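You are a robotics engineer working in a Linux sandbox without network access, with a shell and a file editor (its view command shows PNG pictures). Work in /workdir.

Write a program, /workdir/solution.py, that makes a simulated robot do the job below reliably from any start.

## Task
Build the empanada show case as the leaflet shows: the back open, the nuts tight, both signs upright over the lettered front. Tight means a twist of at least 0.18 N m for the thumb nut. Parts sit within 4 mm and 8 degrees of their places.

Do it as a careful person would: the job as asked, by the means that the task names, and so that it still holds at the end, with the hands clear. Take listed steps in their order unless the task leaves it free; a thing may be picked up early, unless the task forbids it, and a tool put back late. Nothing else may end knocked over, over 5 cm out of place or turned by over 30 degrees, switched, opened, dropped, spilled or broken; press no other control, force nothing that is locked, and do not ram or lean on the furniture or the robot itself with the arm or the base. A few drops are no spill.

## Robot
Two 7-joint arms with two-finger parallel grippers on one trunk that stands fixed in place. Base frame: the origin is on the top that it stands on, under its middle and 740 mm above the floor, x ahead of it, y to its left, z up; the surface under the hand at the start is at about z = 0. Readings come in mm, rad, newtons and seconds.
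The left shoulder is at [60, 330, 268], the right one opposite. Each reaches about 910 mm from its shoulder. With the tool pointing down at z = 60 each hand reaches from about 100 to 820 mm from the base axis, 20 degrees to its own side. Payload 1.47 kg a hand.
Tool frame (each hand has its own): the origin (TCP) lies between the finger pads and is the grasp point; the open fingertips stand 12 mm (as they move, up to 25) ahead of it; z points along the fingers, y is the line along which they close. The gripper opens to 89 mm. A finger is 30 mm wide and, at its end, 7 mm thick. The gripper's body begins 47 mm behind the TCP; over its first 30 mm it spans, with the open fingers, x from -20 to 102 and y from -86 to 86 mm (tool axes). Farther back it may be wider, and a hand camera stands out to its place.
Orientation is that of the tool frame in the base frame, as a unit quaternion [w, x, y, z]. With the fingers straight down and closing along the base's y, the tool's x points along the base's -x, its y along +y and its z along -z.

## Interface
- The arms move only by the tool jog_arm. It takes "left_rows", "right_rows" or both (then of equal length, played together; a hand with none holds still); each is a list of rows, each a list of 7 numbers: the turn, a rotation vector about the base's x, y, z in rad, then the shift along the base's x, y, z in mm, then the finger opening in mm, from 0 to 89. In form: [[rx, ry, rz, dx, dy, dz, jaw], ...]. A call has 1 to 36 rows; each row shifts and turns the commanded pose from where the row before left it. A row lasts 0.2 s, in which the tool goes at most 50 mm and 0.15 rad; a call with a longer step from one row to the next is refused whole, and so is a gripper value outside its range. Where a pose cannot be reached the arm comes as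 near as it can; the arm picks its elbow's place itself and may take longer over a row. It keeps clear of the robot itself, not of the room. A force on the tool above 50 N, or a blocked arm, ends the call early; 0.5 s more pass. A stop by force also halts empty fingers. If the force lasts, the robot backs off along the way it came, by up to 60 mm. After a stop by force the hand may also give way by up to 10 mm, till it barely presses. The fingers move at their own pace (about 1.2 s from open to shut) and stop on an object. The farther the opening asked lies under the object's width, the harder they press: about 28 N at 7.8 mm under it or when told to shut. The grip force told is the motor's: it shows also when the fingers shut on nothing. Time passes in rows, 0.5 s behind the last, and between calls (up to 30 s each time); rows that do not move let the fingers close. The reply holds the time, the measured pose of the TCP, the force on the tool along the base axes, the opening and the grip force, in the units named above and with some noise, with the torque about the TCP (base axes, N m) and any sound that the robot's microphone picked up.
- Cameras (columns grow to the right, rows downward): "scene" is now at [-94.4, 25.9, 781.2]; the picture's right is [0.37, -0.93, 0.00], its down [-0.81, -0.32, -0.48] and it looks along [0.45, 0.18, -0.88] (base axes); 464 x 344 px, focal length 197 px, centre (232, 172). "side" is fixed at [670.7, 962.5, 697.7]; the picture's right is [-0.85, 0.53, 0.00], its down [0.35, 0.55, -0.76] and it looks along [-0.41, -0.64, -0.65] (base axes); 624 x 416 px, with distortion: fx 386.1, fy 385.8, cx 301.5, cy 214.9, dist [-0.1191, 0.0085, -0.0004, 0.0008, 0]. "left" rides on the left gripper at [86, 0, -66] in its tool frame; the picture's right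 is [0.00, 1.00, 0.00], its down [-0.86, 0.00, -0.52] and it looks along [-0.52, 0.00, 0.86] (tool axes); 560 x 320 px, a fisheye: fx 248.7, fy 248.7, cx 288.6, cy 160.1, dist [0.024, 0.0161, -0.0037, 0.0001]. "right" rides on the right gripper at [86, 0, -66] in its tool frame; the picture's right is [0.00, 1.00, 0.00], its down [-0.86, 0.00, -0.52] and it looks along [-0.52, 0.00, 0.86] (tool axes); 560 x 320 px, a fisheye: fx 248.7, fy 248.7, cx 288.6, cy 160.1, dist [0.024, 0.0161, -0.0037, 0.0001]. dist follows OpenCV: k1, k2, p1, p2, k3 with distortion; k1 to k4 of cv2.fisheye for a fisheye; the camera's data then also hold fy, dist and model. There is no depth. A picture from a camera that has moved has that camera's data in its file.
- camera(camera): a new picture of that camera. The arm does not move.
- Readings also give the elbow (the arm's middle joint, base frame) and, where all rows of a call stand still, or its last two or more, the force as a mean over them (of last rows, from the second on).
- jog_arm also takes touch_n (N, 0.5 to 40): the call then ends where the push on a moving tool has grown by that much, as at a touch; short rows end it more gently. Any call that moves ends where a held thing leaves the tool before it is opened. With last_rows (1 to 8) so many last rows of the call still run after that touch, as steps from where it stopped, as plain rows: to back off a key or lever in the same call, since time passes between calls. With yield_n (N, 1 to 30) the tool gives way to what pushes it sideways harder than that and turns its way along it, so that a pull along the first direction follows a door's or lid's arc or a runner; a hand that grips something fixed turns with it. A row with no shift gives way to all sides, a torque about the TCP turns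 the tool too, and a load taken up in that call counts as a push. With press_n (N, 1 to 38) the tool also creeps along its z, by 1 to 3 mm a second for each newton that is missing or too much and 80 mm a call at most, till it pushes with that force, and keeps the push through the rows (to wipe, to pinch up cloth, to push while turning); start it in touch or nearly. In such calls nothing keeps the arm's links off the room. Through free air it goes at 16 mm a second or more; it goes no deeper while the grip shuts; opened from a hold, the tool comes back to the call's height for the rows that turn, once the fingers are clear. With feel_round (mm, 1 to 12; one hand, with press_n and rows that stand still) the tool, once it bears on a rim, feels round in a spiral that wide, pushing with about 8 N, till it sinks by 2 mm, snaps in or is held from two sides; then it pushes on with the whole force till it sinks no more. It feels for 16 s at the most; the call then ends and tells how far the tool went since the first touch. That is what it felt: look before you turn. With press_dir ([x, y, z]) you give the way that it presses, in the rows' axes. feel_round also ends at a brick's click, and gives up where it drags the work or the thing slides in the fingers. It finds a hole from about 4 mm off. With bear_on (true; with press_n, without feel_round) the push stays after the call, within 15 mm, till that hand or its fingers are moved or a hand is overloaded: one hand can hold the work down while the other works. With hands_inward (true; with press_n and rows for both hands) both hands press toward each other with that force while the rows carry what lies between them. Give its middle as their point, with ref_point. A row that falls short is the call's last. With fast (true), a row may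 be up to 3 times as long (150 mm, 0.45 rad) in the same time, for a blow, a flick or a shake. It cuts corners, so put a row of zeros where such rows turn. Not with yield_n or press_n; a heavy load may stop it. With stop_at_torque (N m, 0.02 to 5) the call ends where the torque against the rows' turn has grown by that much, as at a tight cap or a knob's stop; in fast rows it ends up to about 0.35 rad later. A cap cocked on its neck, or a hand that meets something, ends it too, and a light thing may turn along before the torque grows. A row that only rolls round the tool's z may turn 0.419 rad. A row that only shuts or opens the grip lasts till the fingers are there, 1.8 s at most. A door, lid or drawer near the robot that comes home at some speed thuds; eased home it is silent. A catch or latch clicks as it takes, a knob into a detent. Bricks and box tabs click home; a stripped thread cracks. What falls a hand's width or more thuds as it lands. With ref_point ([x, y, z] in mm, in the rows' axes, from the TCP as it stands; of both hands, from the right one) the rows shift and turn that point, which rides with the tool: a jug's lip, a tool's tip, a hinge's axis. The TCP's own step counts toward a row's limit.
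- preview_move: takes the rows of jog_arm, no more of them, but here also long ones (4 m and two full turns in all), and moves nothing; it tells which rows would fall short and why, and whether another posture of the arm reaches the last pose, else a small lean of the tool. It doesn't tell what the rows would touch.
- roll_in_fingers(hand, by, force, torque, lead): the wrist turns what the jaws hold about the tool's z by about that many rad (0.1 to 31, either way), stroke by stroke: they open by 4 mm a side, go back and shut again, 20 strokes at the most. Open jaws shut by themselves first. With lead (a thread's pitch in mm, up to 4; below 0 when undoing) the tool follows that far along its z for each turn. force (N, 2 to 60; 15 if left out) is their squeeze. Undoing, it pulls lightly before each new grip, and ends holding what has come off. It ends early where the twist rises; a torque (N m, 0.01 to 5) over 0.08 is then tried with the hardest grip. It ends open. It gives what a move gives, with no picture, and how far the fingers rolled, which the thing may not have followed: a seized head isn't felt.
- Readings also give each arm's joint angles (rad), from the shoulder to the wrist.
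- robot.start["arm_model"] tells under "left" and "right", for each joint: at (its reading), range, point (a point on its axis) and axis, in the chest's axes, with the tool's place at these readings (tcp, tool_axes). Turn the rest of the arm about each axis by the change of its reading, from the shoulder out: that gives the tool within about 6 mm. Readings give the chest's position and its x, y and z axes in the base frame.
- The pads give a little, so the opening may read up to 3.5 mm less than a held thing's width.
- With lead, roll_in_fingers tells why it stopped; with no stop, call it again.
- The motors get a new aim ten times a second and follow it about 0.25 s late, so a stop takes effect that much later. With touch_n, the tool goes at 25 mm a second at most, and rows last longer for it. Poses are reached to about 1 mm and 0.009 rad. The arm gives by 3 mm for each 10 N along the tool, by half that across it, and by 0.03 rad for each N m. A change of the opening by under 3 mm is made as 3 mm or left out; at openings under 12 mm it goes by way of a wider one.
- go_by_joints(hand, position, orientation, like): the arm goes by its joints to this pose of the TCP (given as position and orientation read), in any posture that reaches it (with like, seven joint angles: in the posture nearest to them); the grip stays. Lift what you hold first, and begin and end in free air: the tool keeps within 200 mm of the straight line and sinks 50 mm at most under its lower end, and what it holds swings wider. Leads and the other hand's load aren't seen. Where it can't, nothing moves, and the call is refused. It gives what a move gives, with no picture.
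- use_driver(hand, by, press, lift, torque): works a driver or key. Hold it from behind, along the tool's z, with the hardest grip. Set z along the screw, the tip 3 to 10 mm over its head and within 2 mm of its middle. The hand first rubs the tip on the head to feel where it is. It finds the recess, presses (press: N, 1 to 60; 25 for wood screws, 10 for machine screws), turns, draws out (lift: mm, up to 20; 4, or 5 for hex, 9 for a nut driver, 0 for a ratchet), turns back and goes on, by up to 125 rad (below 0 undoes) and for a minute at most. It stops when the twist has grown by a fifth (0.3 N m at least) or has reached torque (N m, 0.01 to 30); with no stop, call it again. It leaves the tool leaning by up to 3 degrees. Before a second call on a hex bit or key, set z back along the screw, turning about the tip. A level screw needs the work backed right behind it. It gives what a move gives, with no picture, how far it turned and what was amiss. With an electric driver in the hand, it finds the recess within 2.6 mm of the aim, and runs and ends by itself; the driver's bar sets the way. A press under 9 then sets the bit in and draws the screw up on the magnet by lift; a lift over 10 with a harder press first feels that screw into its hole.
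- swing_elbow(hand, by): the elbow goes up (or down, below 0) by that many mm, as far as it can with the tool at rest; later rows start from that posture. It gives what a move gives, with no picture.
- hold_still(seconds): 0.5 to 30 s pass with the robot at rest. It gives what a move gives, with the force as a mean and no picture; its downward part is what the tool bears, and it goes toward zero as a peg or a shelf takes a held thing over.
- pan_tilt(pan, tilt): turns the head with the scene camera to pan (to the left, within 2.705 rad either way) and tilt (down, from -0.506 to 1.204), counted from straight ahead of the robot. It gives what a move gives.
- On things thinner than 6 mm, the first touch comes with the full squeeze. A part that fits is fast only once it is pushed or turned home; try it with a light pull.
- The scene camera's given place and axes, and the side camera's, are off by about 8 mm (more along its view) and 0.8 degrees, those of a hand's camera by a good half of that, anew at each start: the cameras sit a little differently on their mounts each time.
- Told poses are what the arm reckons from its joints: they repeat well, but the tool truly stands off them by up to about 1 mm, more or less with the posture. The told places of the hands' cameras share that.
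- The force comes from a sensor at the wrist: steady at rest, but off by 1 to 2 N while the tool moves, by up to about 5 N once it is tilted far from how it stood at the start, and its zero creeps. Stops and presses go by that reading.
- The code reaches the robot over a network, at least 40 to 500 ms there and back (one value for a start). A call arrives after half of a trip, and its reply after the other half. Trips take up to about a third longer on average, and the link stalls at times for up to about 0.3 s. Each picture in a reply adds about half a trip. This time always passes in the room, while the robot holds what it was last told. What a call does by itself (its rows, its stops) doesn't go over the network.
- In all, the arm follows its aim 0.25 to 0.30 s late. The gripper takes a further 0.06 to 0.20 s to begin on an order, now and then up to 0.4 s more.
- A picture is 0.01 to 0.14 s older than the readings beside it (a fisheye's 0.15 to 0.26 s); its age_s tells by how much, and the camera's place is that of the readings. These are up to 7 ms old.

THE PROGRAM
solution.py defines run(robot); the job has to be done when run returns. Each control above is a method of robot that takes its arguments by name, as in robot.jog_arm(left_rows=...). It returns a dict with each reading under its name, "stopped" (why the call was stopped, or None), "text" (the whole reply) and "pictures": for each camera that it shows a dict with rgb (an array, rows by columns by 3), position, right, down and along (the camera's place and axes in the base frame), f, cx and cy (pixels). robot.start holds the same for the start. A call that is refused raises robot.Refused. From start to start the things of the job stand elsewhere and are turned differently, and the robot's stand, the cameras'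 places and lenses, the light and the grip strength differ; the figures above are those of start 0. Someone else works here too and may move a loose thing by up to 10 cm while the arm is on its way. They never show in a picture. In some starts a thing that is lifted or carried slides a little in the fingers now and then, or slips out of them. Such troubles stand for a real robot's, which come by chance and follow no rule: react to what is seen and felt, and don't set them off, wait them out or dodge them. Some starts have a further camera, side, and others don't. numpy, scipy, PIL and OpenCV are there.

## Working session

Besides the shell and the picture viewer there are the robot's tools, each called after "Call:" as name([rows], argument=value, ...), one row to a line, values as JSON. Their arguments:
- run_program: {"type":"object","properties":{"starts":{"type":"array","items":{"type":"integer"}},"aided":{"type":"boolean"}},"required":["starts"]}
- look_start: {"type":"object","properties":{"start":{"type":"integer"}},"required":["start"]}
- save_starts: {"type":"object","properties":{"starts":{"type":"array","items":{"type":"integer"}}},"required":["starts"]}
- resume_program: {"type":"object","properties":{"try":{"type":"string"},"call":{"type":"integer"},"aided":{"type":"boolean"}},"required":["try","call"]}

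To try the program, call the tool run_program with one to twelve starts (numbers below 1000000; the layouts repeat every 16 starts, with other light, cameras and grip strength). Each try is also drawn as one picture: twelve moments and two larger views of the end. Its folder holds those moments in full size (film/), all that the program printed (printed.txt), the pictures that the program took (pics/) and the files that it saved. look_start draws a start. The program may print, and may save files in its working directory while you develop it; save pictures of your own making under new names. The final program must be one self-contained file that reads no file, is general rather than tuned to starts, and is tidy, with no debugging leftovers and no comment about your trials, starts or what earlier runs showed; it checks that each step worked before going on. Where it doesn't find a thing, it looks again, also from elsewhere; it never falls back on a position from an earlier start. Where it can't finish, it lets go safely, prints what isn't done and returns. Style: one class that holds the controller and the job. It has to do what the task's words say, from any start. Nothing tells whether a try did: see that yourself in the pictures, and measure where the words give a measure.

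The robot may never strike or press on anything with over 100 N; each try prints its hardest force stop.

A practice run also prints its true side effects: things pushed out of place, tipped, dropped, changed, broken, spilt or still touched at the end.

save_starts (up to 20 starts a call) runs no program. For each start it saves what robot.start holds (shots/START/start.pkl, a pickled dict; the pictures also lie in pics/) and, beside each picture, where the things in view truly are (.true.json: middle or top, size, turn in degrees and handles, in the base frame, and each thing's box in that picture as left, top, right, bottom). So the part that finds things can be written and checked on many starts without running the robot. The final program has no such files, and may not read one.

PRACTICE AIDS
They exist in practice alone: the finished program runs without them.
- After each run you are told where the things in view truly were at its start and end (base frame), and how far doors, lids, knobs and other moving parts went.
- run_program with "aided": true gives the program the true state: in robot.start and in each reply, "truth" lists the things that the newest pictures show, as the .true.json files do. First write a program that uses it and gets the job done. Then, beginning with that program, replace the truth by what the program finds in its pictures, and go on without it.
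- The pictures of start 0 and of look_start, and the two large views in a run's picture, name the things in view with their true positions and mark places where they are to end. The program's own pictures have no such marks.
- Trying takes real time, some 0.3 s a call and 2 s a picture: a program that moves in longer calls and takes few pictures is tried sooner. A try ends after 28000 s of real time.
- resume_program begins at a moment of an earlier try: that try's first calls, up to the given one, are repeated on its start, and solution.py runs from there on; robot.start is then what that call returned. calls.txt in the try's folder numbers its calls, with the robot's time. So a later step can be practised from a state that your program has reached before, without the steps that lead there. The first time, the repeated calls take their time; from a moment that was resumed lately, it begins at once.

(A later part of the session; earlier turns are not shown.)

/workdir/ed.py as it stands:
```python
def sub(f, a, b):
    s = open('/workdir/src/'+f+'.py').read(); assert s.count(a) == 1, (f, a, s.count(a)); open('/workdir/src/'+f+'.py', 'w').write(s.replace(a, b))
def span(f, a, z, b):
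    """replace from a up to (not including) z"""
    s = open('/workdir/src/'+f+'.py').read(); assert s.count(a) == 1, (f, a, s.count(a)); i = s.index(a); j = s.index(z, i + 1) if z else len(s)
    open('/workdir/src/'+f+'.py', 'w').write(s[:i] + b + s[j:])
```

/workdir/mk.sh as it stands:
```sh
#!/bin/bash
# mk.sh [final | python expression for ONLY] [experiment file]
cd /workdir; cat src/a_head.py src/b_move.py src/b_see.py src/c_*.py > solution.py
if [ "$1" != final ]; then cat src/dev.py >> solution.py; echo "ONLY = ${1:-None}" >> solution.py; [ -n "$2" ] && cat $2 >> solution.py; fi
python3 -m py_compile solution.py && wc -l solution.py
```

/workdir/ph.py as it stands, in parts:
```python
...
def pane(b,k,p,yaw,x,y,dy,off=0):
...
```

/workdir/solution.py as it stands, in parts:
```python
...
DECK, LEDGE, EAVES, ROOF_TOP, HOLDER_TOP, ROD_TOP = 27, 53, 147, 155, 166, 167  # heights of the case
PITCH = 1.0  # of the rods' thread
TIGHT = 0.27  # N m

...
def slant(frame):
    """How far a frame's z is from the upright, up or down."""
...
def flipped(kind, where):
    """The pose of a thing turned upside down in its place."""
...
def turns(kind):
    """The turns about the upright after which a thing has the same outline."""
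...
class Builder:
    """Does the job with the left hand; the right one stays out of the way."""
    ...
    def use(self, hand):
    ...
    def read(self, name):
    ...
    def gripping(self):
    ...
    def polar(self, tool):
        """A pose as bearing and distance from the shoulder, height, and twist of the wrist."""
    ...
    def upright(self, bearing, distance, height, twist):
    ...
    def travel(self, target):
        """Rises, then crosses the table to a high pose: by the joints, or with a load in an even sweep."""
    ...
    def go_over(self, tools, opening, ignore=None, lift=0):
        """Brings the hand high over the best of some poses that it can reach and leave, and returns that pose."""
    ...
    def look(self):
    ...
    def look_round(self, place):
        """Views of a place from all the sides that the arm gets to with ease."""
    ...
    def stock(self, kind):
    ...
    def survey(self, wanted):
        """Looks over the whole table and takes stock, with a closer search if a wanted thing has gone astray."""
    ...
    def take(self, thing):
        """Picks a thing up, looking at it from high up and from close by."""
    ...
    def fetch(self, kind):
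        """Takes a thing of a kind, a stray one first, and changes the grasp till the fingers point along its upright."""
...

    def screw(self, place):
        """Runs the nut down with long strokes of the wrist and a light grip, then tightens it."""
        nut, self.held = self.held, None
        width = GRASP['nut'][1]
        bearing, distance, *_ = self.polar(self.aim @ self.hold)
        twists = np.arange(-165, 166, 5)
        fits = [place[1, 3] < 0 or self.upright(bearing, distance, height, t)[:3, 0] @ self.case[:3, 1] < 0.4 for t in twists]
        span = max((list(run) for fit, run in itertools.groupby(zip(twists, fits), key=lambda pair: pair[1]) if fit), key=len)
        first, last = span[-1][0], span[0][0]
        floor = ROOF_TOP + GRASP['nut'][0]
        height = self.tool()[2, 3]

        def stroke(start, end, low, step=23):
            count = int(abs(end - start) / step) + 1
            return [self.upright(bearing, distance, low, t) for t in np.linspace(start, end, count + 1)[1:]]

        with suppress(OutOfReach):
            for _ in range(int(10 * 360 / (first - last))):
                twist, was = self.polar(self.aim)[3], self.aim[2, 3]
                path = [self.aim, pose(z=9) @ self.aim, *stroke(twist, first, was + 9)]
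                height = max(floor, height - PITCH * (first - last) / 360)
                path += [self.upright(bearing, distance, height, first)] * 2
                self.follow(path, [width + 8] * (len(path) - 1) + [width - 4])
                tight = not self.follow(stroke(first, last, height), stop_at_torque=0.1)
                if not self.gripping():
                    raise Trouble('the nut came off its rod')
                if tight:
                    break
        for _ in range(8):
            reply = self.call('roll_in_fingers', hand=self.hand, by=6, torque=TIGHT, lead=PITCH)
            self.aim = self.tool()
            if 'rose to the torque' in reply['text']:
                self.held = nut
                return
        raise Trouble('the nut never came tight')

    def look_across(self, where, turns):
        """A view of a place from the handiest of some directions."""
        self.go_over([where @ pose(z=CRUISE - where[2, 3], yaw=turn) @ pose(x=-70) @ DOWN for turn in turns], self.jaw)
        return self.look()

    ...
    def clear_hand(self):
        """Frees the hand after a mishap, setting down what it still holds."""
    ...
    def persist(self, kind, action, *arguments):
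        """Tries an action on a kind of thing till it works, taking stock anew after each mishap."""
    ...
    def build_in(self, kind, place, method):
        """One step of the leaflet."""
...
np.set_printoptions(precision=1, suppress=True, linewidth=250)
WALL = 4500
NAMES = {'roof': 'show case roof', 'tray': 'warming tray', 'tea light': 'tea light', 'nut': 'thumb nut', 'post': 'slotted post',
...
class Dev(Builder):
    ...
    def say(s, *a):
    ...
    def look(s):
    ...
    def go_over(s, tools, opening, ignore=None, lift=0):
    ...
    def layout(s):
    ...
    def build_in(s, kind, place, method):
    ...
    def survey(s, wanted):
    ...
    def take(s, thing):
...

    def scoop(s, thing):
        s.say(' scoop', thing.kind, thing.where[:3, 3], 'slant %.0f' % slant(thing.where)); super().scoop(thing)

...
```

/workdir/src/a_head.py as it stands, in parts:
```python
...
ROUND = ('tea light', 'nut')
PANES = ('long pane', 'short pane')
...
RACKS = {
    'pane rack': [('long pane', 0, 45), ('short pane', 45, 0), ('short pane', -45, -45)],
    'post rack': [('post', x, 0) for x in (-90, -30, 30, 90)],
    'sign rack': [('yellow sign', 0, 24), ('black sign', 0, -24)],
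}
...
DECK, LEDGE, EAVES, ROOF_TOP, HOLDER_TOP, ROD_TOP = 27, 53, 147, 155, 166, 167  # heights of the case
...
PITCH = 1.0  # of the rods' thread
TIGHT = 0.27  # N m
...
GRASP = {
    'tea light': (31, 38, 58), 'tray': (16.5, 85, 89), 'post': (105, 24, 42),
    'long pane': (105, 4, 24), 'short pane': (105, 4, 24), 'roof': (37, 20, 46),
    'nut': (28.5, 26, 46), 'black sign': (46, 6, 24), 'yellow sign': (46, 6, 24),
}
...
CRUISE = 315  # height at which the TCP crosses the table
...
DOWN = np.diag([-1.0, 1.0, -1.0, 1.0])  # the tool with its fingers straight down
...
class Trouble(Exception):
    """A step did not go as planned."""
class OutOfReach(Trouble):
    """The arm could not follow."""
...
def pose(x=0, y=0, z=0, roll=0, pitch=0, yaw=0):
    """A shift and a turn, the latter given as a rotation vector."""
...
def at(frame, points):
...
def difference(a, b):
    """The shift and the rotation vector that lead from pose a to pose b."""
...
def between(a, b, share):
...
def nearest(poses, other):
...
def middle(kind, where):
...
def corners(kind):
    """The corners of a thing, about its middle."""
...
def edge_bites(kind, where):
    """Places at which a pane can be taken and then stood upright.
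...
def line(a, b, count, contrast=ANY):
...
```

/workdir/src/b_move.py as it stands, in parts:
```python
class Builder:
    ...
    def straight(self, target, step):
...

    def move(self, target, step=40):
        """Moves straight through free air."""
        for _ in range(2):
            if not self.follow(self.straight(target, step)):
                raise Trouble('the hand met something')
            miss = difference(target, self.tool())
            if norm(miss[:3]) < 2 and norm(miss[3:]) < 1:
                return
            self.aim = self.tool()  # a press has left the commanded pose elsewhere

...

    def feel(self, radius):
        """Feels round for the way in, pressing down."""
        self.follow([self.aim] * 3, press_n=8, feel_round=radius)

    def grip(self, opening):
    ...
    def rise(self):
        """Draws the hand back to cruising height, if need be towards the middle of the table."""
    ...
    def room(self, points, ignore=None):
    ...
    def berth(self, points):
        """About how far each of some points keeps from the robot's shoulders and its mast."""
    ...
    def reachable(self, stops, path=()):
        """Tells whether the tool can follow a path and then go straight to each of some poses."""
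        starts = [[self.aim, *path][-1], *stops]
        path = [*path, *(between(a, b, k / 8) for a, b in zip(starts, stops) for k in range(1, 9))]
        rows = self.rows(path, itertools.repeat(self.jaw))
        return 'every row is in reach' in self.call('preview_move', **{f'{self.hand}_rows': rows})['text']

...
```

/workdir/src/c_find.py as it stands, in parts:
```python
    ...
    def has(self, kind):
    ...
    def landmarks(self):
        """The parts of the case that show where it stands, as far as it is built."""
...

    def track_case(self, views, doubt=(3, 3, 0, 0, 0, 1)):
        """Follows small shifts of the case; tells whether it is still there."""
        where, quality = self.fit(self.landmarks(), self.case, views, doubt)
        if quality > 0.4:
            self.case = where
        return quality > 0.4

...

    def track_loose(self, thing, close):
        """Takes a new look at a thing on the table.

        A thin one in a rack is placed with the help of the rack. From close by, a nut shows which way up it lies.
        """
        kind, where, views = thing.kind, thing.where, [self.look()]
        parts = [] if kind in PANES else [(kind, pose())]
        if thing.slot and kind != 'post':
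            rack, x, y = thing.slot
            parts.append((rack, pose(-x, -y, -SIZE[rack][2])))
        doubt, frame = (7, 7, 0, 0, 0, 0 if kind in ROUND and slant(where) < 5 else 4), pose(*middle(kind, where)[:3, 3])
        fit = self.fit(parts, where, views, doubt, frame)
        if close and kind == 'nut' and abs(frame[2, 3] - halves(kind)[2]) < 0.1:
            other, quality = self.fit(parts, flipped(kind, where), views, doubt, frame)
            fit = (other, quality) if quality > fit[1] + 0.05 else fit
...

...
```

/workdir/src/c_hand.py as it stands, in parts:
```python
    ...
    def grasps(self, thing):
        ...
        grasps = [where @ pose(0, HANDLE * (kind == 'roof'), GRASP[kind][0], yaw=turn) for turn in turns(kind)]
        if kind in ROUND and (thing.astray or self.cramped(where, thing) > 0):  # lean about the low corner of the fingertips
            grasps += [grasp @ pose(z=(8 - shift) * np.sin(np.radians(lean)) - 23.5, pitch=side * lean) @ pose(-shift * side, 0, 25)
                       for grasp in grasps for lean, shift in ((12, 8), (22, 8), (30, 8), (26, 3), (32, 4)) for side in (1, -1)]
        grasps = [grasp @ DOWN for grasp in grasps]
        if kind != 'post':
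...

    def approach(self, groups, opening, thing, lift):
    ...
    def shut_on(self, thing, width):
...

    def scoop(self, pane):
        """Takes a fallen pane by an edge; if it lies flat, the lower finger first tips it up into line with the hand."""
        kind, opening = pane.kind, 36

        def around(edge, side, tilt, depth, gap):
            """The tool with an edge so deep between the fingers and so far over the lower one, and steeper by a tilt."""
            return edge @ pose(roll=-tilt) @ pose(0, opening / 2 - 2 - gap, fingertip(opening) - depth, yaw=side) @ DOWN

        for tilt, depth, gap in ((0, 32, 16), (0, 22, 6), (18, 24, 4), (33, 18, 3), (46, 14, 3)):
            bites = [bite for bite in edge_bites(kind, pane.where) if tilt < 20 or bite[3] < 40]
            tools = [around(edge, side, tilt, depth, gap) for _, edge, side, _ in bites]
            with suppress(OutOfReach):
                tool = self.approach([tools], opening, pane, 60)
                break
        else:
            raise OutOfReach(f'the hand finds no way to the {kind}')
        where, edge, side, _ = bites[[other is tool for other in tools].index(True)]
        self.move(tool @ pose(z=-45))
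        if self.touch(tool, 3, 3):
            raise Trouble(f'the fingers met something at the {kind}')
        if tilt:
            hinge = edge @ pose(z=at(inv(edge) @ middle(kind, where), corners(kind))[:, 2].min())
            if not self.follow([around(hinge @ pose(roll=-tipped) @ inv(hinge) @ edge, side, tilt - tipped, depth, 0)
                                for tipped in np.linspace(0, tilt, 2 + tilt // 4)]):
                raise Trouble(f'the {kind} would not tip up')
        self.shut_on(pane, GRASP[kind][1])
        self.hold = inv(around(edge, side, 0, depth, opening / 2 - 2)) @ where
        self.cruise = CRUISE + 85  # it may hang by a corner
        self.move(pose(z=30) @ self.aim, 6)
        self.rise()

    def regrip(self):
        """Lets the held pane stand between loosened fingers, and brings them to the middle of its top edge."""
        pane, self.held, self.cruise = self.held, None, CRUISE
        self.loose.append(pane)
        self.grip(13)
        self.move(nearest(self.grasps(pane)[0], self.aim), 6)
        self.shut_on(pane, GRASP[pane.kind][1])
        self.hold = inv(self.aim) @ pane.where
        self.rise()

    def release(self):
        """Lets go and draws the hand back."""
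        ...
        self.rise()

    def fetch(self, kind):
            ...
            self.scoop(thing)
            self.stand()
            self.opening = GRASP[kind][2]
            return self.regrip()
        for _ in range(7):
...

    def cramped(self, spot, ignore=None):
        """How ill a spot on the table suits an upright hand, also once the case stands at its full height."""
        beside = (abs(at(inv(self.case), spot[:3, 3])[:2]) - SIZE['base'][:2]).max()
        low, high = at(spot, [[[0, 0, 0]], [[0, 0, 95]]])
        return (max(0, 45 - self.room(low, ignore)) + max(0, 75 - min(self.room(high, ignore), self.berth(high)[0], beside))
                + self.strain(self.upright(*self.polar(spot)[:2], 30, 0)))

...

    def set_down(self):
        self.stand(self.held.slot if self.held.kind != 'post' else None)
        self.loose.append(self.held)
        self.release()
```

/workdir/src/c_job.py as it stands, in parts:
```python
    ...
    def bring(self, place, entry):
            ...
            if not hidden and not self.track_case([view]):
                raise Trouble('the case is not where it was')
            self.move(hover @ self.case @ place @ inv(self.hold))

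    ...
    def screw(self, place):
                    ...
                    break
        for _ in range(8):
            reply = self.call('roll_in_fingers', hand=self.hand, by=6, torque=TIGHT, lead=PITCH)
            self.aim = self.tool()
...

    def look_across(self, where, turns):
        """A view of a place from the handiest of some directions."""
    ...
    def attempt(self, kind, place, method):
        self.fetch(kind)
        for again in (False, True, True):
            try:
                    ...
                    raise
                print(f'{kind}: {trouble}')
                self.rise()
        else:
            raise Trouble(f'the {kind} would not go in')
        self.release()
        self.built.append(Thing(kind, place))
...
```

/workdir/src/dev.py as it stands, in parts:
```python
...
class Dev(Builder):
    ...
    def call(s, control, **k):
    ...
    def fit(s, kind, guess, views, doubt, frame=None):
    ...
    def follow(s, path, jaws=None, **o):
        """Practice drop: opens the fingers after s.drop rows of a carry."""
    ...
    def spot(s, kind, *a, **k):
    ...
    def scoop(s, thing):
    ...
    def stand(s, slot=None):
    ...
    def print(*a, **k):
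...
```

```bash
cd /workdir; python3 - <<'E'
from ed import *
span('c_hand', "        if kind in ROUND and (thing.astray", "        grasps = [grasp @ DOWN", '''        if kind in ROUND and (thing.astray or self.cramped(where, thing) > 0):  # lean about the low corner of the fingertips
            grasps += [grasp @ pose(z=(15 - shift) * np.sin(np.radians(lean)) - 26.5, pitch=side * lean) @ pose(-shift * side, 0, 25)
                       for grasp in grasps for lean, shift in ((12, 8), (22, 8), (30, 8), (28, 3), (42, 13), (54, 15)) for side in (1, -1)]
''')
sub('c_hand', '''        low, high = at(spot, [[[0, 0, 0]], [[0, 0, 95]]])
        return (max(0, 45 - self.room(low, ignore)) + max(0, 75 - min(self.room(high, ignore), self.berth(high)[0], beside))
''', '''        low, high = at(spot, [[0, 0, 0]]), at(spot, [[0, 0, 95], [0, 0, 250]])
        return (max(0, 45 - self.room(low, ignore)) + max(0, 75 - min(self.room(high, ignore), *self.berth(high), beside))
''')
span('c_hand', "    def set_down(self)", "        self.loose.append(self.held)", '''    def set_down(self):
        """Puts the held thing aside; a pane, which can't stand by itself, goes into its rack."""
        slots = [('pane rack', x, y) for kind, x, y in RACKS['pane rack'] if kind == self.held.kind]
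        self.stand(next((slot for slot in slots if all(slot != thing.slot for thing in self.loose)), None))
''')
span('c_hand', "    def scoop(self", "    def release", '''    def scoop(self, pane):
        """Takes a fallen pane by an edge; if it lies flat, the hand pinches it aslant and tips it up into line."""
        kind, width = pane.kind, GRASP[pane.kind][1]

        def around(edge, side, tilt, depth):
            """The tool with an edge so deep between the fingers, steeper than the pane by a tilt."""
            return edge @ pose(roll=-tilt) @ pose(0, depth * np.tan(np.radians(tilt)) / 2, 25 - depth, yaw=side) @ DOWN

        for tilt, depth, play in ((0, 32, 16), (0, 22, 7), (18, 24, 4), (33, 18, 3.5), (46, 14, 3)):
            bites = [bite for bite in edge_bites(kind, pane.where) if tilt < 20 or bite[3] < 40]
            tools = [around(edge, side, tilt, depth) for _, edge, side, _ in bites]
            opening = (width + depth * np.sin(np.radians(tilt))) / np.cos(np.radians(tilt)) + 2 * play
            with suppress(OutOfReach):
                tool = self.approach([tools], opening, pane, 60)
                break
        else:
            raise OutOfReach(f'the hand finds no way to the {kind}')
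        where, edge, side, _ = bites[[other is tool for other in tools].index(True)]
        self.move(tool @ pose(z=-45))
        if self.touch(tool, 3, 3):
            raise Trouble(f'the fingers met something at the {kind}')
        if tilt:
            hinge = edge @ pose(z=at(inv(edge) @ middle(kind, where), corners(kind))[:, 2].min())
            self.grip(0)
            if not self.follow([around(hinge @ pose(roll=-tipped) @ inv(hinge) @ edge, side, tilt - tipped, depth)
                                for tipped in np.linspace(0, tilt, 2 + tilt // 3)]):
                raise Trouble(f'the {kind} would not tip up')
        self.shut_on(pane, width)
        self.hold = inv(around(edge, side, 0, depth)) @ where
        self.cruise = CRUISE + 85  # it may hang by a corner
        self.move(pose(z=30) @ self.aim, 6)
        self.rise()

    def regrip(self):
        """Stands the held pane on the table between loosened fingers, and brings them to the middle of its top edge."""
        self.stand()
        pane, self.held, self.cruise = self.held, None, CRUISE
        _, width, self.opening = GRASP[pane.kind]
        self.loose.append(pane)
        self.grip(13)
        self.move(nearest(self.grasps(pane)[0], self.aim), 6)
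        self.shut_on(pane, width)
        self.hold = inv(self.aim) @ pane.where
        self.rise()

''')
sub('c_hand', '''            self.stand()
            self.opening = GRASP[kind][2]
            return self.regrip()''', '''            return self.regrip()''')
sub('c_job', '''                print(f'{kind}: {trouble}')
                self.rise()
''', '''                print(f'{kind}: {trouble}')
                self.rise()
                if kind in PANES:  # it may have turned in the fingers
                    self.regrip()
''')
sub('c_job', "for again in (False, True, True):", "for _ in range(3):")
sub('c_job', '''                raise Trouble('the case is not where it was')''', '''                self.seek_case([view])
                raise Trouble('the case is not where it was')''')
span('c_find', "    def track_case(self", "    def track_loose", '''    def track_case(self, views):
        """Follows small shifts of the case; tells whether it is still there."""
        where, quality = self.fit(self.landmarks(), self.case, views, (3, 3, 0, 0, 0, 1))
        if quality > 0.4:
            self.case = where
        return quality > 0.4

    def seek_case(self, views):
        kind, height = ('roof', EAVES) if self.has('roof') else ('base', 0)
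        _, rough = self.spot(kind, views, [], floor=height)[0]
        rough = rough @ pose(z=-height, yaw=180 * (rough[:2, 0] @ self.case[:2, 0] < 0))
        where, quality = self.fit(self.landmarks(), rough, views, (8, 8, 0, 0, 0, 4))
        if quality < 0.4:
            raise Trouble('the case is not in sight')
        self.case = where

''')
span('c_job', "        for _ in range(8):\n            reply", "    def look_across", '''        for _ in range(6):
            reply = self.call('roll_in_fingers', hand=self.hand, by=6, torque=TIGHT, lead=PITCH)
            self.aim = self.tool()
            if 'rose to the torque' in reply['text']:
                return
            seat = self.aim
            self.shut_on(nut, width)
            if not self.touch(pose(z=16) @ seat, 4, 1.5):  # a light pull
                raise Trouble('the nut did not catch its thread')
            self.held = None
            self.move(seat)
        raise Trouble('the nut never came tight')

''')
span('b_move', "    def move(self, target", "    def feel(", '''    def lead(self, target, step, **options):
        """Moves straight; an arm that falls short gets more tries to find a place for its elbow."""
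        for _ in range(2):
            with suppress(OutOfReach):
                return self.follow(self.straight(target, step), **options)
        return self.follow(self.straight(target, step), **options)

    def move(self, target, step=40):
        """Moves straight through free air."""
        for _ in range(2):
            if not self.lead(target, step):
                raise Trouble('the hand met something')
            miss = difference(target, self.tool())
            if norm(miss[:3]) < 2 and norm(miss[3:]) < 1:
                return
            self.aim = self.tool()  # a press has left the commanded pose elsewhere

    def touch(self, target, force=3, step=3):
        """Moves slowly and straight; tells whether the tool touched something on its way."""
        return not self.lead(target, step, touch_n=force)

''')
sub('b_move', "for a, b in zip(starts, stops) for k in range(1, 9))]", "for a, b in zip(starts, stops) for share in (0.03, 0.1, 0.3, 0.6, 0.85, 0.93, 0.97, 1))]")
sub('b_move', "between(a, b, k / 8) for a, b in zip(starts", "between(a, b, share) for a, b in zip(starts")
E
python3 t3.py | head -30; grep -h -B3 -A1 "roll" runs/018_start58/log.txt | ./lg | cut -c1-330 | head -40
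```

```text
[312]
95
0 [166.48 324.35  31.12] sl 28 tw 18 room 3 berth 5 strain 12
1 [163.08 323.44  31.15] sl 30 tw 19 room 1 berth 1 strain 7
2 [165.57 317.46  31.12] sl 28 tw -23 room 1 berth 2 strain 14
3 [162.53 319.21  31.15] sl 30 tw -24 room 2 berth -2 strain 9
4 [159.58 321.5   30.8 ] sl 22 tw -10 room 4 berth 4 strain 42
5 [165.57 326.54  31.12] sl 28 tw 32 room 10 berth -3 strain 19
6 [165.77 313.93  28.83] sl 54 tw 144 room 2 berth -3 strain 4
7 [159.65 322.    30.8 ] sl 22 tw 5 room -1 berth 6 strain 42
8 [164.13 315.57  31.12] sl 28 tw -37 room 3 berth -5 strain 23
9 [162.53 324.79  31.15] sl 30 tw 33 room 7 berth -6 strain 14
10 [164.13 315.57  31.12] sl 28 tw 143 room 3 berth -5 strain 25
11 [159.58 322.5   30.8 ] sl 22 tw 19 room 4 berth -1 strain 44
12 [160.65 310.98  28.83] sl 54 tw 116 room 6 berth -7 strain 0
13 [162.7  317.    30.62] sl 42 tw 142 room 3 berth -6 strain 2
14 [159.53 315.17  30.62] sl 42 tw 113 room 11 berth -9 strain 0
15 [163.4  312.12  28.83] sl 54 tw 130 room 4 berth -7 strain 0
16 [161.64 318.06  31.15] sl 30 tw -38 room 3 berth -8 strain 18
17 [161.64 318.06  31.15] sl 30 tw 142 room 3 berth -8 strain 19
18 [161.23 315.88  30.62] sl 42 tw 128 room 6 berth -9 strain 0
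19 [163.82 325.53  30.62] sl 42 tw -148 room 10 berth -6 strain 8
20 [159.39 321.03  30.8 ] sl 22 tw -25 room 4 berth -3 strain 46
21 [164.13 328.43  31.12] sl 28 tw 46 room 4 berth -8 strain 30
22 [157.7  310.59  28.83] sl 54 tw 101 room 10 berth -12 strain 0
23 [164.13 328.43  31.12] sl 28 tw -134 room 4 berth -8 strain 30
24 [162.53 324.79  31.15] sl 30 tw -147 room 7 berth -10 strain 21
25 [155.16 322.68  29.57] sl 12 tw -11 room 6 berth 2 strain 91
26 [162.24 314.13  31.12] sl 28 tw 129 room 4 berth -9 strain 35
27 [165.57 326.54  31.12] sl 28 tw -148 room 10 berth -10 strain 27
 781.5 15 {'stop_at_torque': 0.1} [310.6 81.8 183.6] case[102.4 -62.9] tw-165 w 25.2 F [-2.7 -1.8 0.3] T [-0.05,0.04,0.01]
 787.5 19 [310.4 82.2 183.7] case[102. -63.2] tw165 w 25.2 F [-2.8 -0.2 1.6] T [-0.01,0.05,0.0]
 790.7 15 {'stop_at_torque': 0.1} [310.6 81.4 183.1] case[102.8 -62.9] tw-25 w 25.2 F [-0.4 -0.6 0.3] T [0.0,-0.01,-0.07] stop 10: the torque grew by the amount asked
 803.4 roll {'by': 6,'torque': 0.27,'lead': 1.0} [310.5 81.1 182.9] case[103.1 -62.9] tw-45 w 38.5 F [0. 0. 0.2] T [-0.01,-0.02,-0.01] fingers rolled: 0.017 strokes: 2 stopped: the twist at the wrist rose to the torque asked for
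 804.5 1 [310.5 81.1 182.9] case[103.1 -62.9] tw-45 w 45.5 F [0.1 0.1 0.3] T [-0.03,-0.01,-0.01]
--
 996.8 6 {'stop_at_torque': 0.1} [432.7 58.6 183.9] case[102.6 61.8] tw-165 w 25.2 F [1. -2.5 0.5] T [-0.15,0.03,0.05]
1000.5 10 [432.5 59.1 183.8] case[102.1 61.5] tw-45 w 25.2 F [0. -0.1 0.3] T [-0.01,0.0,0.0]
1001.6 6 {'stop_at_torque': 0.1} [432.7 59.1 183.8] case[102.1 61.7] tw-57 w 25.2 F [-0.3 0.5 0.6] T [-0.03,0.07,-0.02] stop 2: the torque grew by the amount asked
1016.3 roll {'by': 6,'torque': 0.27,'lead': 1.0} [433. 59. 183.6] case[102.1 62. ] tw-105 w 38.8 F [0.2 0. 0.3] T [-0.02,0.03,-0.01] fingers rolled: 0.628 strokes: 2 stopped: the twist at the wrist rose to the torque asked for
1017.5 1 [433. 59. 183.6] case[102.1 62. ] tw-105 w 45.5 F [0.2 -0.1 0.4] T [0.0,0.03,-0.01]
--
1194.2 5 {'stop_at_torque': 0.1} [470. 259.1 182.4] case[-101.3 61. ] tw-165 w 25.2 F [-3.7 -0.8 0.6] T [-0.03,0.11,0.02]
1198.4 9 [470.6 259.5 182.8] case[-101.8 61.5] tw-70 w 25.5 F [-3. -0.2 1.9] T [-0.07,0.07,-0.02]
1200.2 5 {'stop_at_torque': 0.1} [471.3 259.4 182.7] case[-101.8 62.2] tw-139 w 25.2 F [2.6 0.6 0.7] T [0.02,0.06,-0.08] stop 5: the torque grew by the amount asked
1253.7 roll {'by': 6,'torque': 0.27,'lead': 1.0} [467.1 255.8 181.1] case[-97.5 58.8] tw48 w 38.5 F [0.4 0.1 0.6] T [-0.04,0.06,0.0] fingers rolled: 6.004 strokes: 6
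1289.8 roll {'by': 6,'torque': 0.27,'lead': 1.0} [471.4 259.6 180.6] case[-102. 62.3] tw46 w 38.5 F [0.3 0. 0.6] T [-0.02,0.04,0.0] fingers rolled: 4.136 strokes: 5 stopped: the twist at the wrist rose to the torque asked for
1291.3 1 [471.4 259.6 180.6] case[-102. 62.3] tw46 w 46.5 F [0.3 0.1 0.6] T [-0.04,0.05,-0.01]
--
1449.3 15 {'stop_at_torque': 0.1} [348.6 282.2 184.2] case[-101.8 -62.7] tw-165 w 25.5 F [-3. -0.9 3.2] T [-0.08,0.16,0.02]
1454.9 19 [349.1 282.1 183.9] case[-101.8 -62.2] tw165 w 25.5 F [0. -0.3 0.7] T [0.01,0.03,0.01]
1458.1 15 {'stop_at_torque': 0.1} [348.9 282.1 183.3] case[-101.7 -62.4] tw-60 w 25.5 F [-0.1 -0.6 0.8] T [0.0,0.03,-0.04] stop 11: the torque grew by the amount asked
1517.1 roll {'by': 6,'torque': 0.27,'lead': 1.0} [350. 286.3 183.6] case[-106.1 -62.1] tw-46 w 88.8 F [0.5 -0.3 0.7] T [0.05,0.08,-0.01] fingers rolled: 6.004 strokes: 6
1563.0 roll {'by': 6,'torque': 0.27,'lead': 1.0} [355.2 285.4 184.2] case[-106.1 -56.8] tw-155 w 88.5 F [0.6 -0.1 0.9] T [0.01,0.08,-0.03] fingers rolled: 6.004 strokes: 5
1613.8 roll {'by': 6,'torque': 0.27,'lead': 1.0} [355.8 285.8 187.3] case[-106.6 -56.3] tw35 w 58.8 F [0.5 -0.2 1.1] T [0.03,0.08,-0.03] fingers rolled: 6.004 strokes: 5
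1667.8 roll {'by': 6,'torque': 0.27,'lead': 1.0} [355.7 284.8 189.9] case[-105.6 -56.2] tw-60 w 58.8 F [0.7 -0.2 1. ] T [0.05,0.1,-0.03] fingers rolled: 5.061 strokes: 5 stopped: the twist at the wrist rose to the torque asked for
1669.2 1 [355.7 284.8 189.8] case[-105.6 -56.2] tw-60 w 46.0 F [0.6 -0.3 0.8] T [0.05,0.09,-0.03]
```

```bash
cd /workdir; for d in runs/01[678]_* runs/028* runs/030*; do grep -h -B1 " roll " $d/log.txt | ./lg | grep -v "^--" | sed -E "s/\{.by.*\} //; s/\{.stop_at_torque.: 0.1\}//; s/\[[-0-9. ]*\] case/case/; s/ F \[[^]]*\]//; s/stopped: the twist at the wrist rose to the torque asked for/TIGHT/; s/the torque grew by the amount asked/TQ/; s/fingers rolled://" | awk -v d=${d#runs/} '/roll/{print d, prev, "||", $0; prev=""; next}{prev=$0}' ; done | cut -c1-230 | awk '{n=split($0,a,"TIGHT"); if (n<2 || $0 ~ /strokes: [3-9]/) print; else ok++} END{print ok " plain"}'; cat runs/018_start58/printed.txt
```

```text
016_start33  789.5 15 {'stop_at_torque': 0.06} case[101.8 -61.5] tw149 w 26.0 T [0.08,0.13,-0.01] stop 3: TQ ||  798.1 roll case[100.2 -62.3] tw-23 w 38.9 T [0.02,0.11,0.01]  3.002 strokes: 2
016_start36  771.0 15 {'stop_at_torque': 0.06} case[102. -62.1] tw-66 w 25.5 T [0.04,-0.07,-0.02] stop 11: TQ ||  813.9 roll case[103.2 -62.6] tw-63 w 58.5 T [0.01,-0.1,-0.01]  2.478 strokes: 5 TIGHT
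016_start37 1159.6 6 {'stop_at_torque': 0.06} case[102. 61.3] tw-126 w 25.4 T [0.05,-0.1,0.04] stop 6: TQ || 1181.9 roll case[102.5 60.8] tw-118 w 38.2 T [0.08,-0.11,0.01]  3.002 strokes: 3
016_start37 1306.9 5 {'stop_at_torque': 0.06} case[-100.7 61.5] tw-86 w 25.7 T [0.05,-0.06,0.04] stop 3: TQ || 1322.9 roll case[-100.4 62.4] tw-138 w 38.6 T [0.09,-0.12,0.01]  3.002 strokes: 2
016_start37 1440.9 15 {'stop_at_torque': 0.06} case[-101.6 -63.7] tw43 w 25.4 T [0.06,-0.16,-0.02] stop 7: TQ || 1449.5 roll case[-101.7 -63.8] tw-129 w 37.8 T [0.09,-0.08,0.01]  3.002 strokes: 2
016_start43 1261.2 15 {'stop_at_torque': 0.06} case[104.2 -63.1] tw25 w 25.4 T [0.05,0.15,-0.01] stop 7: TQ || 1284.1 roll case[103.8 -65.4] tw-72 w 38.2 T [0.12,0.12,-0.01]  1.431 strokes: 4 TIGHT
016_start43 1750.2 5 {'stop_at_torque': 0.06} case[-101.4 62.6] tw-149 w 25.4 T [0.07,0.08,-0.07] stop 5: TQ || 1766.7 roll case[-101.4 62.1] tw159 w 38.2 T [0.01,0.16,-0.01]  3.002 strokes: 2
018_start48 1316.3 15  case[-102. -63.3] tw-33 w 25.2 T [-0.02,0.0,-0.04] stop 11: TQ || 1357.3 roll case[-107.9 -63.6] tw-20 w 87.6 T [0.0,0.02,0.01]  3.875 strokes: 4 TIGHT
018_start55 1864.5 6  case[101. 61.7] tw-162 w 25.1 T [-0.01,0.09,-0.12] stop 6: TQ || 1918.7 roll case[101.1 62.1] tw-3 w 38.4 T [-0.07,0.09,-0.01]  3.037 strokes: 7 TIGHT
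018_start55 2129.4 5  case[-102. 61.9] tw-91 w 25.7 T [-0.05,0.1,-0.03] stop 3: TQ || 2173.0 roll case[-102.2 62.1] tw-95 w 38.8 T [-0.04,0.08,0.0]  6.004 strokes: 5
018_start57  912.5 15  case[101.4 -61.3] tw-108 w 25.5 T [0.0,0.04,-0.02] stop 13: TQ ||  959.4 roll case[102.5 -62.9] tw81 w 38.5 T [0.02,0.04,0.0]  2.723 strokes: 6 TIGHT
018_start58 1200.2 5  case[-101.8 62.2] tw-139 w 25.2 T [0.02,0.06,-0.08] stop 5: TQ || 1253.7 roll case[-97.5 58.8] tw48 w 38.5 T [-0.04,0.06,0.0]  6.004 strokes: 6
018_start58  || 1289.8 roll case[-102. 62.3] tw46 w 38.5 T [-0.02,0.04,0.0]  4.136 strokes: 5 TIGHT
018_start58 1458.1 15  case[-101.7 -62.4] tw-60 w 25.5 T [0.0,0.03,-0.04] stop 11: TQ || 1517.1 roll case[-106.1 -62.1] tw-46 w 88.8 T [0.05,0.08,-0.01]  6.004 strokes: 6
018_start58  || 1563.0 roll case[-106.1 -56.8] tw-155 w 88.5 T [0.01,0.08,-0.03]  6.004 strokes: 5
018_start58  || 1613.8 roll case[-106.6 -56.3] tw35 w 58.8 T [0.03,0.08,-0.03]  6.004 strokes: 5
018_start58  || 1667.8 roll case[-105.6 -56.2] tw-60 w 58.8 T [0.05,0.1,-0.03]  5.061 strokes: 5 TIGHT
018_start60 1507.9 5  case[-101.7 61.9] tw-116 w 25.1 T [0.08,0.04,0.03] stop 4: TQ || 1566.6 roll case[-101.9 62.1] tw124 w 38.4 T [0.17,0.01,0.01]  4.922 strokes: 7 TIGHT
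030_start70 1155.0 15  case[100.6 -63. ] tw-165 w 25.2 T [-0.25,0.05,0.01] || 1182.8 roll case[100.6 -63.5] tw-149 w 38.5 T [-0.06,-0.01,0.0]  6.004 strokes: 3
030_start70  || 1211.4 roll case[100.9 -63.4] tw-133 w 38.5 T [-0.07,-0.01,0.0]  6.004 strokes: 3
030_start70  || 1239.9 roll case[100.9 -63.4] tw-117 w 38.0 T [-0.08,-0.04,-0.02]  6.004 strokes: 3
030_start70  || 1269.2 roll case[100.2 -63.4] tw-101 w 38.5 T [-0.05,0.02,0.0]  6.004 strokes: 4
030_start70  || 1298.7 roll case[101. -63.9] tw-85 w 38.5 T [-0.06,-0.02,0.0]  6.004 strokes: 4
030_start70  || 1327.7 roll case[100.6 -63.9] tw-69 w 38.5 T [-0.08,-0.03,0.01]  6.004 strokes: 4
030_start70  || 1357.2 roll case[101. -64.2] tw-53 w 38.5 T [-0.08,-0.05,0.0]  6.004 strokes: 4
030_start70  || 1386.5 roll case[101.5 -64.1] tw-37 w 38.5 T [-0.05,-0.07,0.0]  6.004 strokes: 4
030_start70 2006.6 15  case[102.5 -61.1] tw-165 w 25.5 T [-0.12,-0.03,0.0] || 2034.5 roll case[102.5 -60.9] tw-149 w 38.5 T [-0.08,-0.04,0.0]  6.004 strokes: 3
030_start70  || 2062.9 roll case[102.6 -60.8] tw-133 w 38.5 T [-0.03,-0.04,-0.01]  6.004 strokes: 3
030_start70  || 2091.6 roll case[102.5 -61.8] tw-117 w 38.5 T [-0.09,-0.03,-0.01]  6.004 strokes: 3
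030_start70  || 2120.9 roll case[102. -61.2] tw-100 w 38.5 T [-0.09,-0.06,-0.01]  6.004 strokes: 4
030_start70  || 2149.9 roll case[102.4 -61.1] tw-85 w 38.5 T [-0.07,-0.04,-0.01]  6.004 strokes: 4
030_start70  || 2179.4 roll case[102.5 -61.6] tw-68 w 38.5 T [-0.07,-0.06,-0.01]  6.004 strokes: 4
030_start70  || 2218.1 roll case[103.1 -61.7] tw-82 w 30.4 T [-0.09,-0.07,0.0]  6.004 strokes: 3
030_start70  || 2253.1 roll case[102.4 -60.8] tw-66 w 38.5 T [-0.08,-0.03,-0.01]  6.004 strokes: 4
030_start70 2492.1 15  case[103.1 -56.6] tw-165 w 25.2 T [-0.07,-0.06,0.0] || 2519.8 roll case[102.8 -56.7] tw-149 w 38.5 T [-0.06,-0.06,0.0]  6.004 strokes: 3
030_start70  || 2548.2 roll case[102.9 -57.2] tw-133 w 38.5 T [-0.04,-0.06,0.01]  6.004 strokes: 3
030_start70  || 2576.9 roll case[103.8 -56.3] tw-117 w 38.5 T [-0.08,-0.1,-0.01]  6.004 strokes: 3
030_start70  || 2606.4 roll case[103.2 -56.5] tw-101 w 38.5 T [-0.02,-0.07,-0.01]  6.004 strokes: 4
030_start70  || 2635.4 roll case[103.9 -57.5] tw-85 w 38.5 T [-0.04,-0.04,-0.01]  6.004 strokes: 4
030_start70  || 2664.9 roll case[103.8 -56.3] tw-69 w 38.5 T [-0.04,-0.02,0.0]  6.004 strokes: 4
030_start70  || 2694.3 roll case[103.3 -56.4] tw-53 w 38.5 T [-0.06,-0.05,0.0]  6.004 strokes: 4
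030_start70  || 2723.7 roll case[103.2 -57.2] tw-37 w 38.5 T [-0.03,-0.01,-0.01]  6.004 strokes: 4
42 plain
short pane: it does not show in its place
The show case is built.
built 17
end 1762.4 ['yellow sign']
```

```bash
cd /workdir; python3 - <<'E'
import re,glob
for f in sorted(glob.glob('runs/018*/log.txt')+glob.glob('runs/030*/log.txt')):
    out=[];tot=0;prev=None;z0=None;oor=0
    for l in open(f):
        m=re.search(r'tw(-?\d+)',l)
        if 'stop_at_torque' in l:
            tot+=prev-int(m[1]); oor+='out of reach' in l
            if z0 is None: z0=float(re.search(r'\[ *[-\d.]+ +[-\d.]+ +([-\d.]+)',l.split('}')[1])[1])
        elif ' roll ' in l and tot: out.append('%.1f(z%.0f)%s'%(tot/360,z0,'!'*oor)); tot=0; z0=None; oor=0
        if m: prev=int(m[1])
    print(f[5:16],*out)
E
grep -h "does not show" runs/018*/printed.txt runs/028*/printed.txt runs/030*/printed.txt | sort | uniq -c;  grep -B4 "does not show" runs/028*/log.txt runs/030*/log.txt | grep -E "fit#[0-9]* (short|long|tea|tray|post|black|yellow|nut|roof)" | cut -c1-170
```

```text
018_start48 6.1(z188) 6.1(z193) 6.2(z189) 6.0(z189)
018_start49 6.1(z188) 6.3(z189) 6.0(z191) 6.0(z186)
018_start50 6.1(z187) 6.0(z189) 6.1(z189) 6.1(z187)
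018_start51 6.1(z189) 6.0(z189)
018_start55 6.1(z193) 6.1(z189) 6.2(z190) 6.1(z188)
018_start56 6.1(z188) 6.3(z188) 6.3(z188) 6.1(z187)
018_start57 7.2(z195) 5.9(z189) 6.1(z190)
018_start58 6.0(z188) 6.0(z190) 6.3(z190) 6.1(z188)
018_start60 6.0(z187) 6.2(z188) 6.2(z189)
018_start61
018_start62 6.1(z188) 6.2(z189) 6.1(z189) 6.3(z186)
018_start63 6.0(z188)
030_start64
030_start65
030_start66
030_start67
030_start68
030_start69
030_start70 9.2(z184) 9.2(z184) 9.2(z183)
030_start71
030_start72
030_start73
030_start74 6.0(z188)
030_start75
      2 short pane: it does not show in its place
```

```bash
cd /workdir; python3 - <<'E'
from ed import *
span('c_job', "    def screw(self, place):", "    def look_across", '''    def screw(self, place):
        """Runs the nut down with long strokes of the wrist and a light grip, then tightens it slowly with a firm one."""
        nut, self.held = self.held, None
        grasp, width, _ = GRASP['nut']
        bearing, distance, height, _ = self.polar(self.tool())
        bearing, distance, *_ = self.polar(self.aim @ self.hold)
        twists = np.arange(-165, 166, 5)
        fits = [place[1, 3] < 0 or self.upright(bearing, distance, height, t)[:3, 0] @ self.case[:3, 1] < 0.4 for t in twists]
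        span = max((list(run) for fit, run in itertools.groupby(zip(twists, fits), key=lambda pair: pair[1]) if fit), key=len)
        first, last = span[-1][0], span[0][0]

        def stroke(start, end, level, step=23):
            count = int(abs(end - start) / step) + 1
            return [self.upright(bearing, distance, level, t) for t in np.linspace(start, end, count + 1)[1:]]

        firm, turned = False, 0
        while turned < 12 * 360:
            end = max(last, first - 60) if firm else last
            height = max(ROOF_TOP + grasp + 0.5, height - PITCH * (first - end) / 360)
            turned += first - end
            path = [self.aim, pose(z=9) @ self.aim, *stroke(self.polar(self.aim)[3], first, self.aim[2, 3] + 9)]
            path += [self.upright(bearing, distance, height, first)] * 2
            try:
                self.follow(path, [width + 8] * (len(path) - 1) + [0 if firm else width - 4])
                stopped = not self.follow(stroke(first, end, height, 2.5 if firm else 23), stop_at_torque=TIGHT if firm else 0.1)
            except OutOfReach:
                first, last = first - 10, min(last + 10, first - 70)
                continue
            if not self.gripping():
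                raise Trouble('the nut came off its rod')
            if firm and stopped:
                return
            firm = stopped
            if turned > 8 * 360:  # it should be home by now: try it with a light pull
                self.held = nut
                if not self.touch(pose(z=16) @ self.aim, 4, 1.5):
                    raise Trouble('the nut did not catch its thread')
                self.held = None
        raise Trouble('the nut never came tight')

''')
sub('c_job', '''        bearing, distance, height, _ = self.polar(self.tool())
        bearing, distance, *_ = self.polar(self.aim @ self.hold)
''', '''        bearing, distance, *_ = self.polar(self.aim @ self.hold)
        height = self.tool()[2, 3]
''')
sub('a_head', 'TIGHT = 0.27', 'TIGHT = 0.24')
sub('dev', '''    def scoop(s, thing):''', '''    def screw(s, place):
        super().screw(place); s.call('hold_still', seconds=1); s.say('TORQUE', s.read('torque')[2], 'grip', s.read('gripper_force'))
        if PROBE:
            for _ in range(2): s.follow([s.aim @ pose(yaw=2.5 * k) for k in range(1, 7)]); s.say('SLIP', s.read('torque')[2])

    def scoop(s, thing):''')
sub('dev', 'WALL = 4500', 'WALL = 4500; PROBE = False')
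E
cat > x8.py <<'E'
WALL = 2300; PROBE = True
def job(s):
    s.use('right'); s.travel(s.upright(-65, 470, CRUISE + 85, 35)); s.use('left')
    steps = list(Builder.steps(s)); n = s.layout(); rng = np.random.default_rng(n + 200)
    def go(k, drop=None):
        if s.reading['time'] > 900: return
        s.drop = drop; s.build_in(*steps[k]); s.drop = None
    def late(kind, z, dx=0):
        """practice drop near the case"""
        def bring(place, entry):
            del s.bring
            options = [s.case @ place @ pose(yaw=turn) @ inv(s.hold) for turn in ([0] if kind == 'roof' else turns(kind))]
            s.go_over(options, s.opening); s.move(s.case @ pose(0, -dx) @ inv(s.case) @ pose(z=z) @ s.aim); s.drop = 0; s.follow([s.aim]); s.drop = None
        s.bring = bring
    if n in (3, 7):
        s.survey('nut'); s.persist('nut', s.free_nuts); s.clear_hand()
    if n in (3, 7, 1):
        if n == 1: s.survey('nut')
        for kind in ('nut', 'nut', 'tea light'):
            nut = min(s.stock(kind), key=lambda t: s.cramped(t.where, t) + 1000 * getattr(t, 'done', 0)); nut.done = 1; s.tried = []
            nut.where = flipped(kind, nut.where); plain = Dev.track_loose
            s.say('=== turning a', kind, 'over')
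            Dev.track_loose = lambda s, thing, close: plain(s, thing, False) if slant(thing.where) > 20 else s.look()
            try:
                for _ in range(2): s.take(nut); s.set_down()
                Dev.track_loose = plain
                if kind == 'tea light': s.look_round(nut.where); nut.where = flipped(kind, nut.where)
                s.say('=== and back'); others = [t for t in s.stock(kind) if t is not nut]; keep = s.stock
                s.stock = lambda k: [nut] if k == kind else Builder.stock(s, k)
                s.fetch(kind); del s.stock; s.set_down(); s.look()
            except Trouble as e:
                print('TROUBLE', e); s.__dict__.pop('stock', 0); s.clear_hand()
            Dev.track_loose = plain
    elif n in (0, 4):
        late('tray', 0, {0: 0, 4: 60}[n]); go(2)
        for k in (3, 4, 5, 6): go(k)
        late('roof', -40, {0: 0, 4: 50}[n]); go(10)
    elif n in (8,):
        late('tray', 0, 100); go(2); late('roof', 0, 130); go(10)
    elif n in (2, 6, 10):
        for k in (3, 4, 5, 6, 10, 11, 14, 12): go(k)
    else:
        for k in (3, 4, 5, 6): go(k)
        go(7, int(rng.integers(6, 26))); go(8, int(rng.integers(6, 30))); go(9, int(rng.integers(6, 30)))
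Dev.run = job
E
./mk.sh None x8.py; python3 -m pyflakes solution.py 2>/dev/null | head
```

```text
1804 solution.py
```

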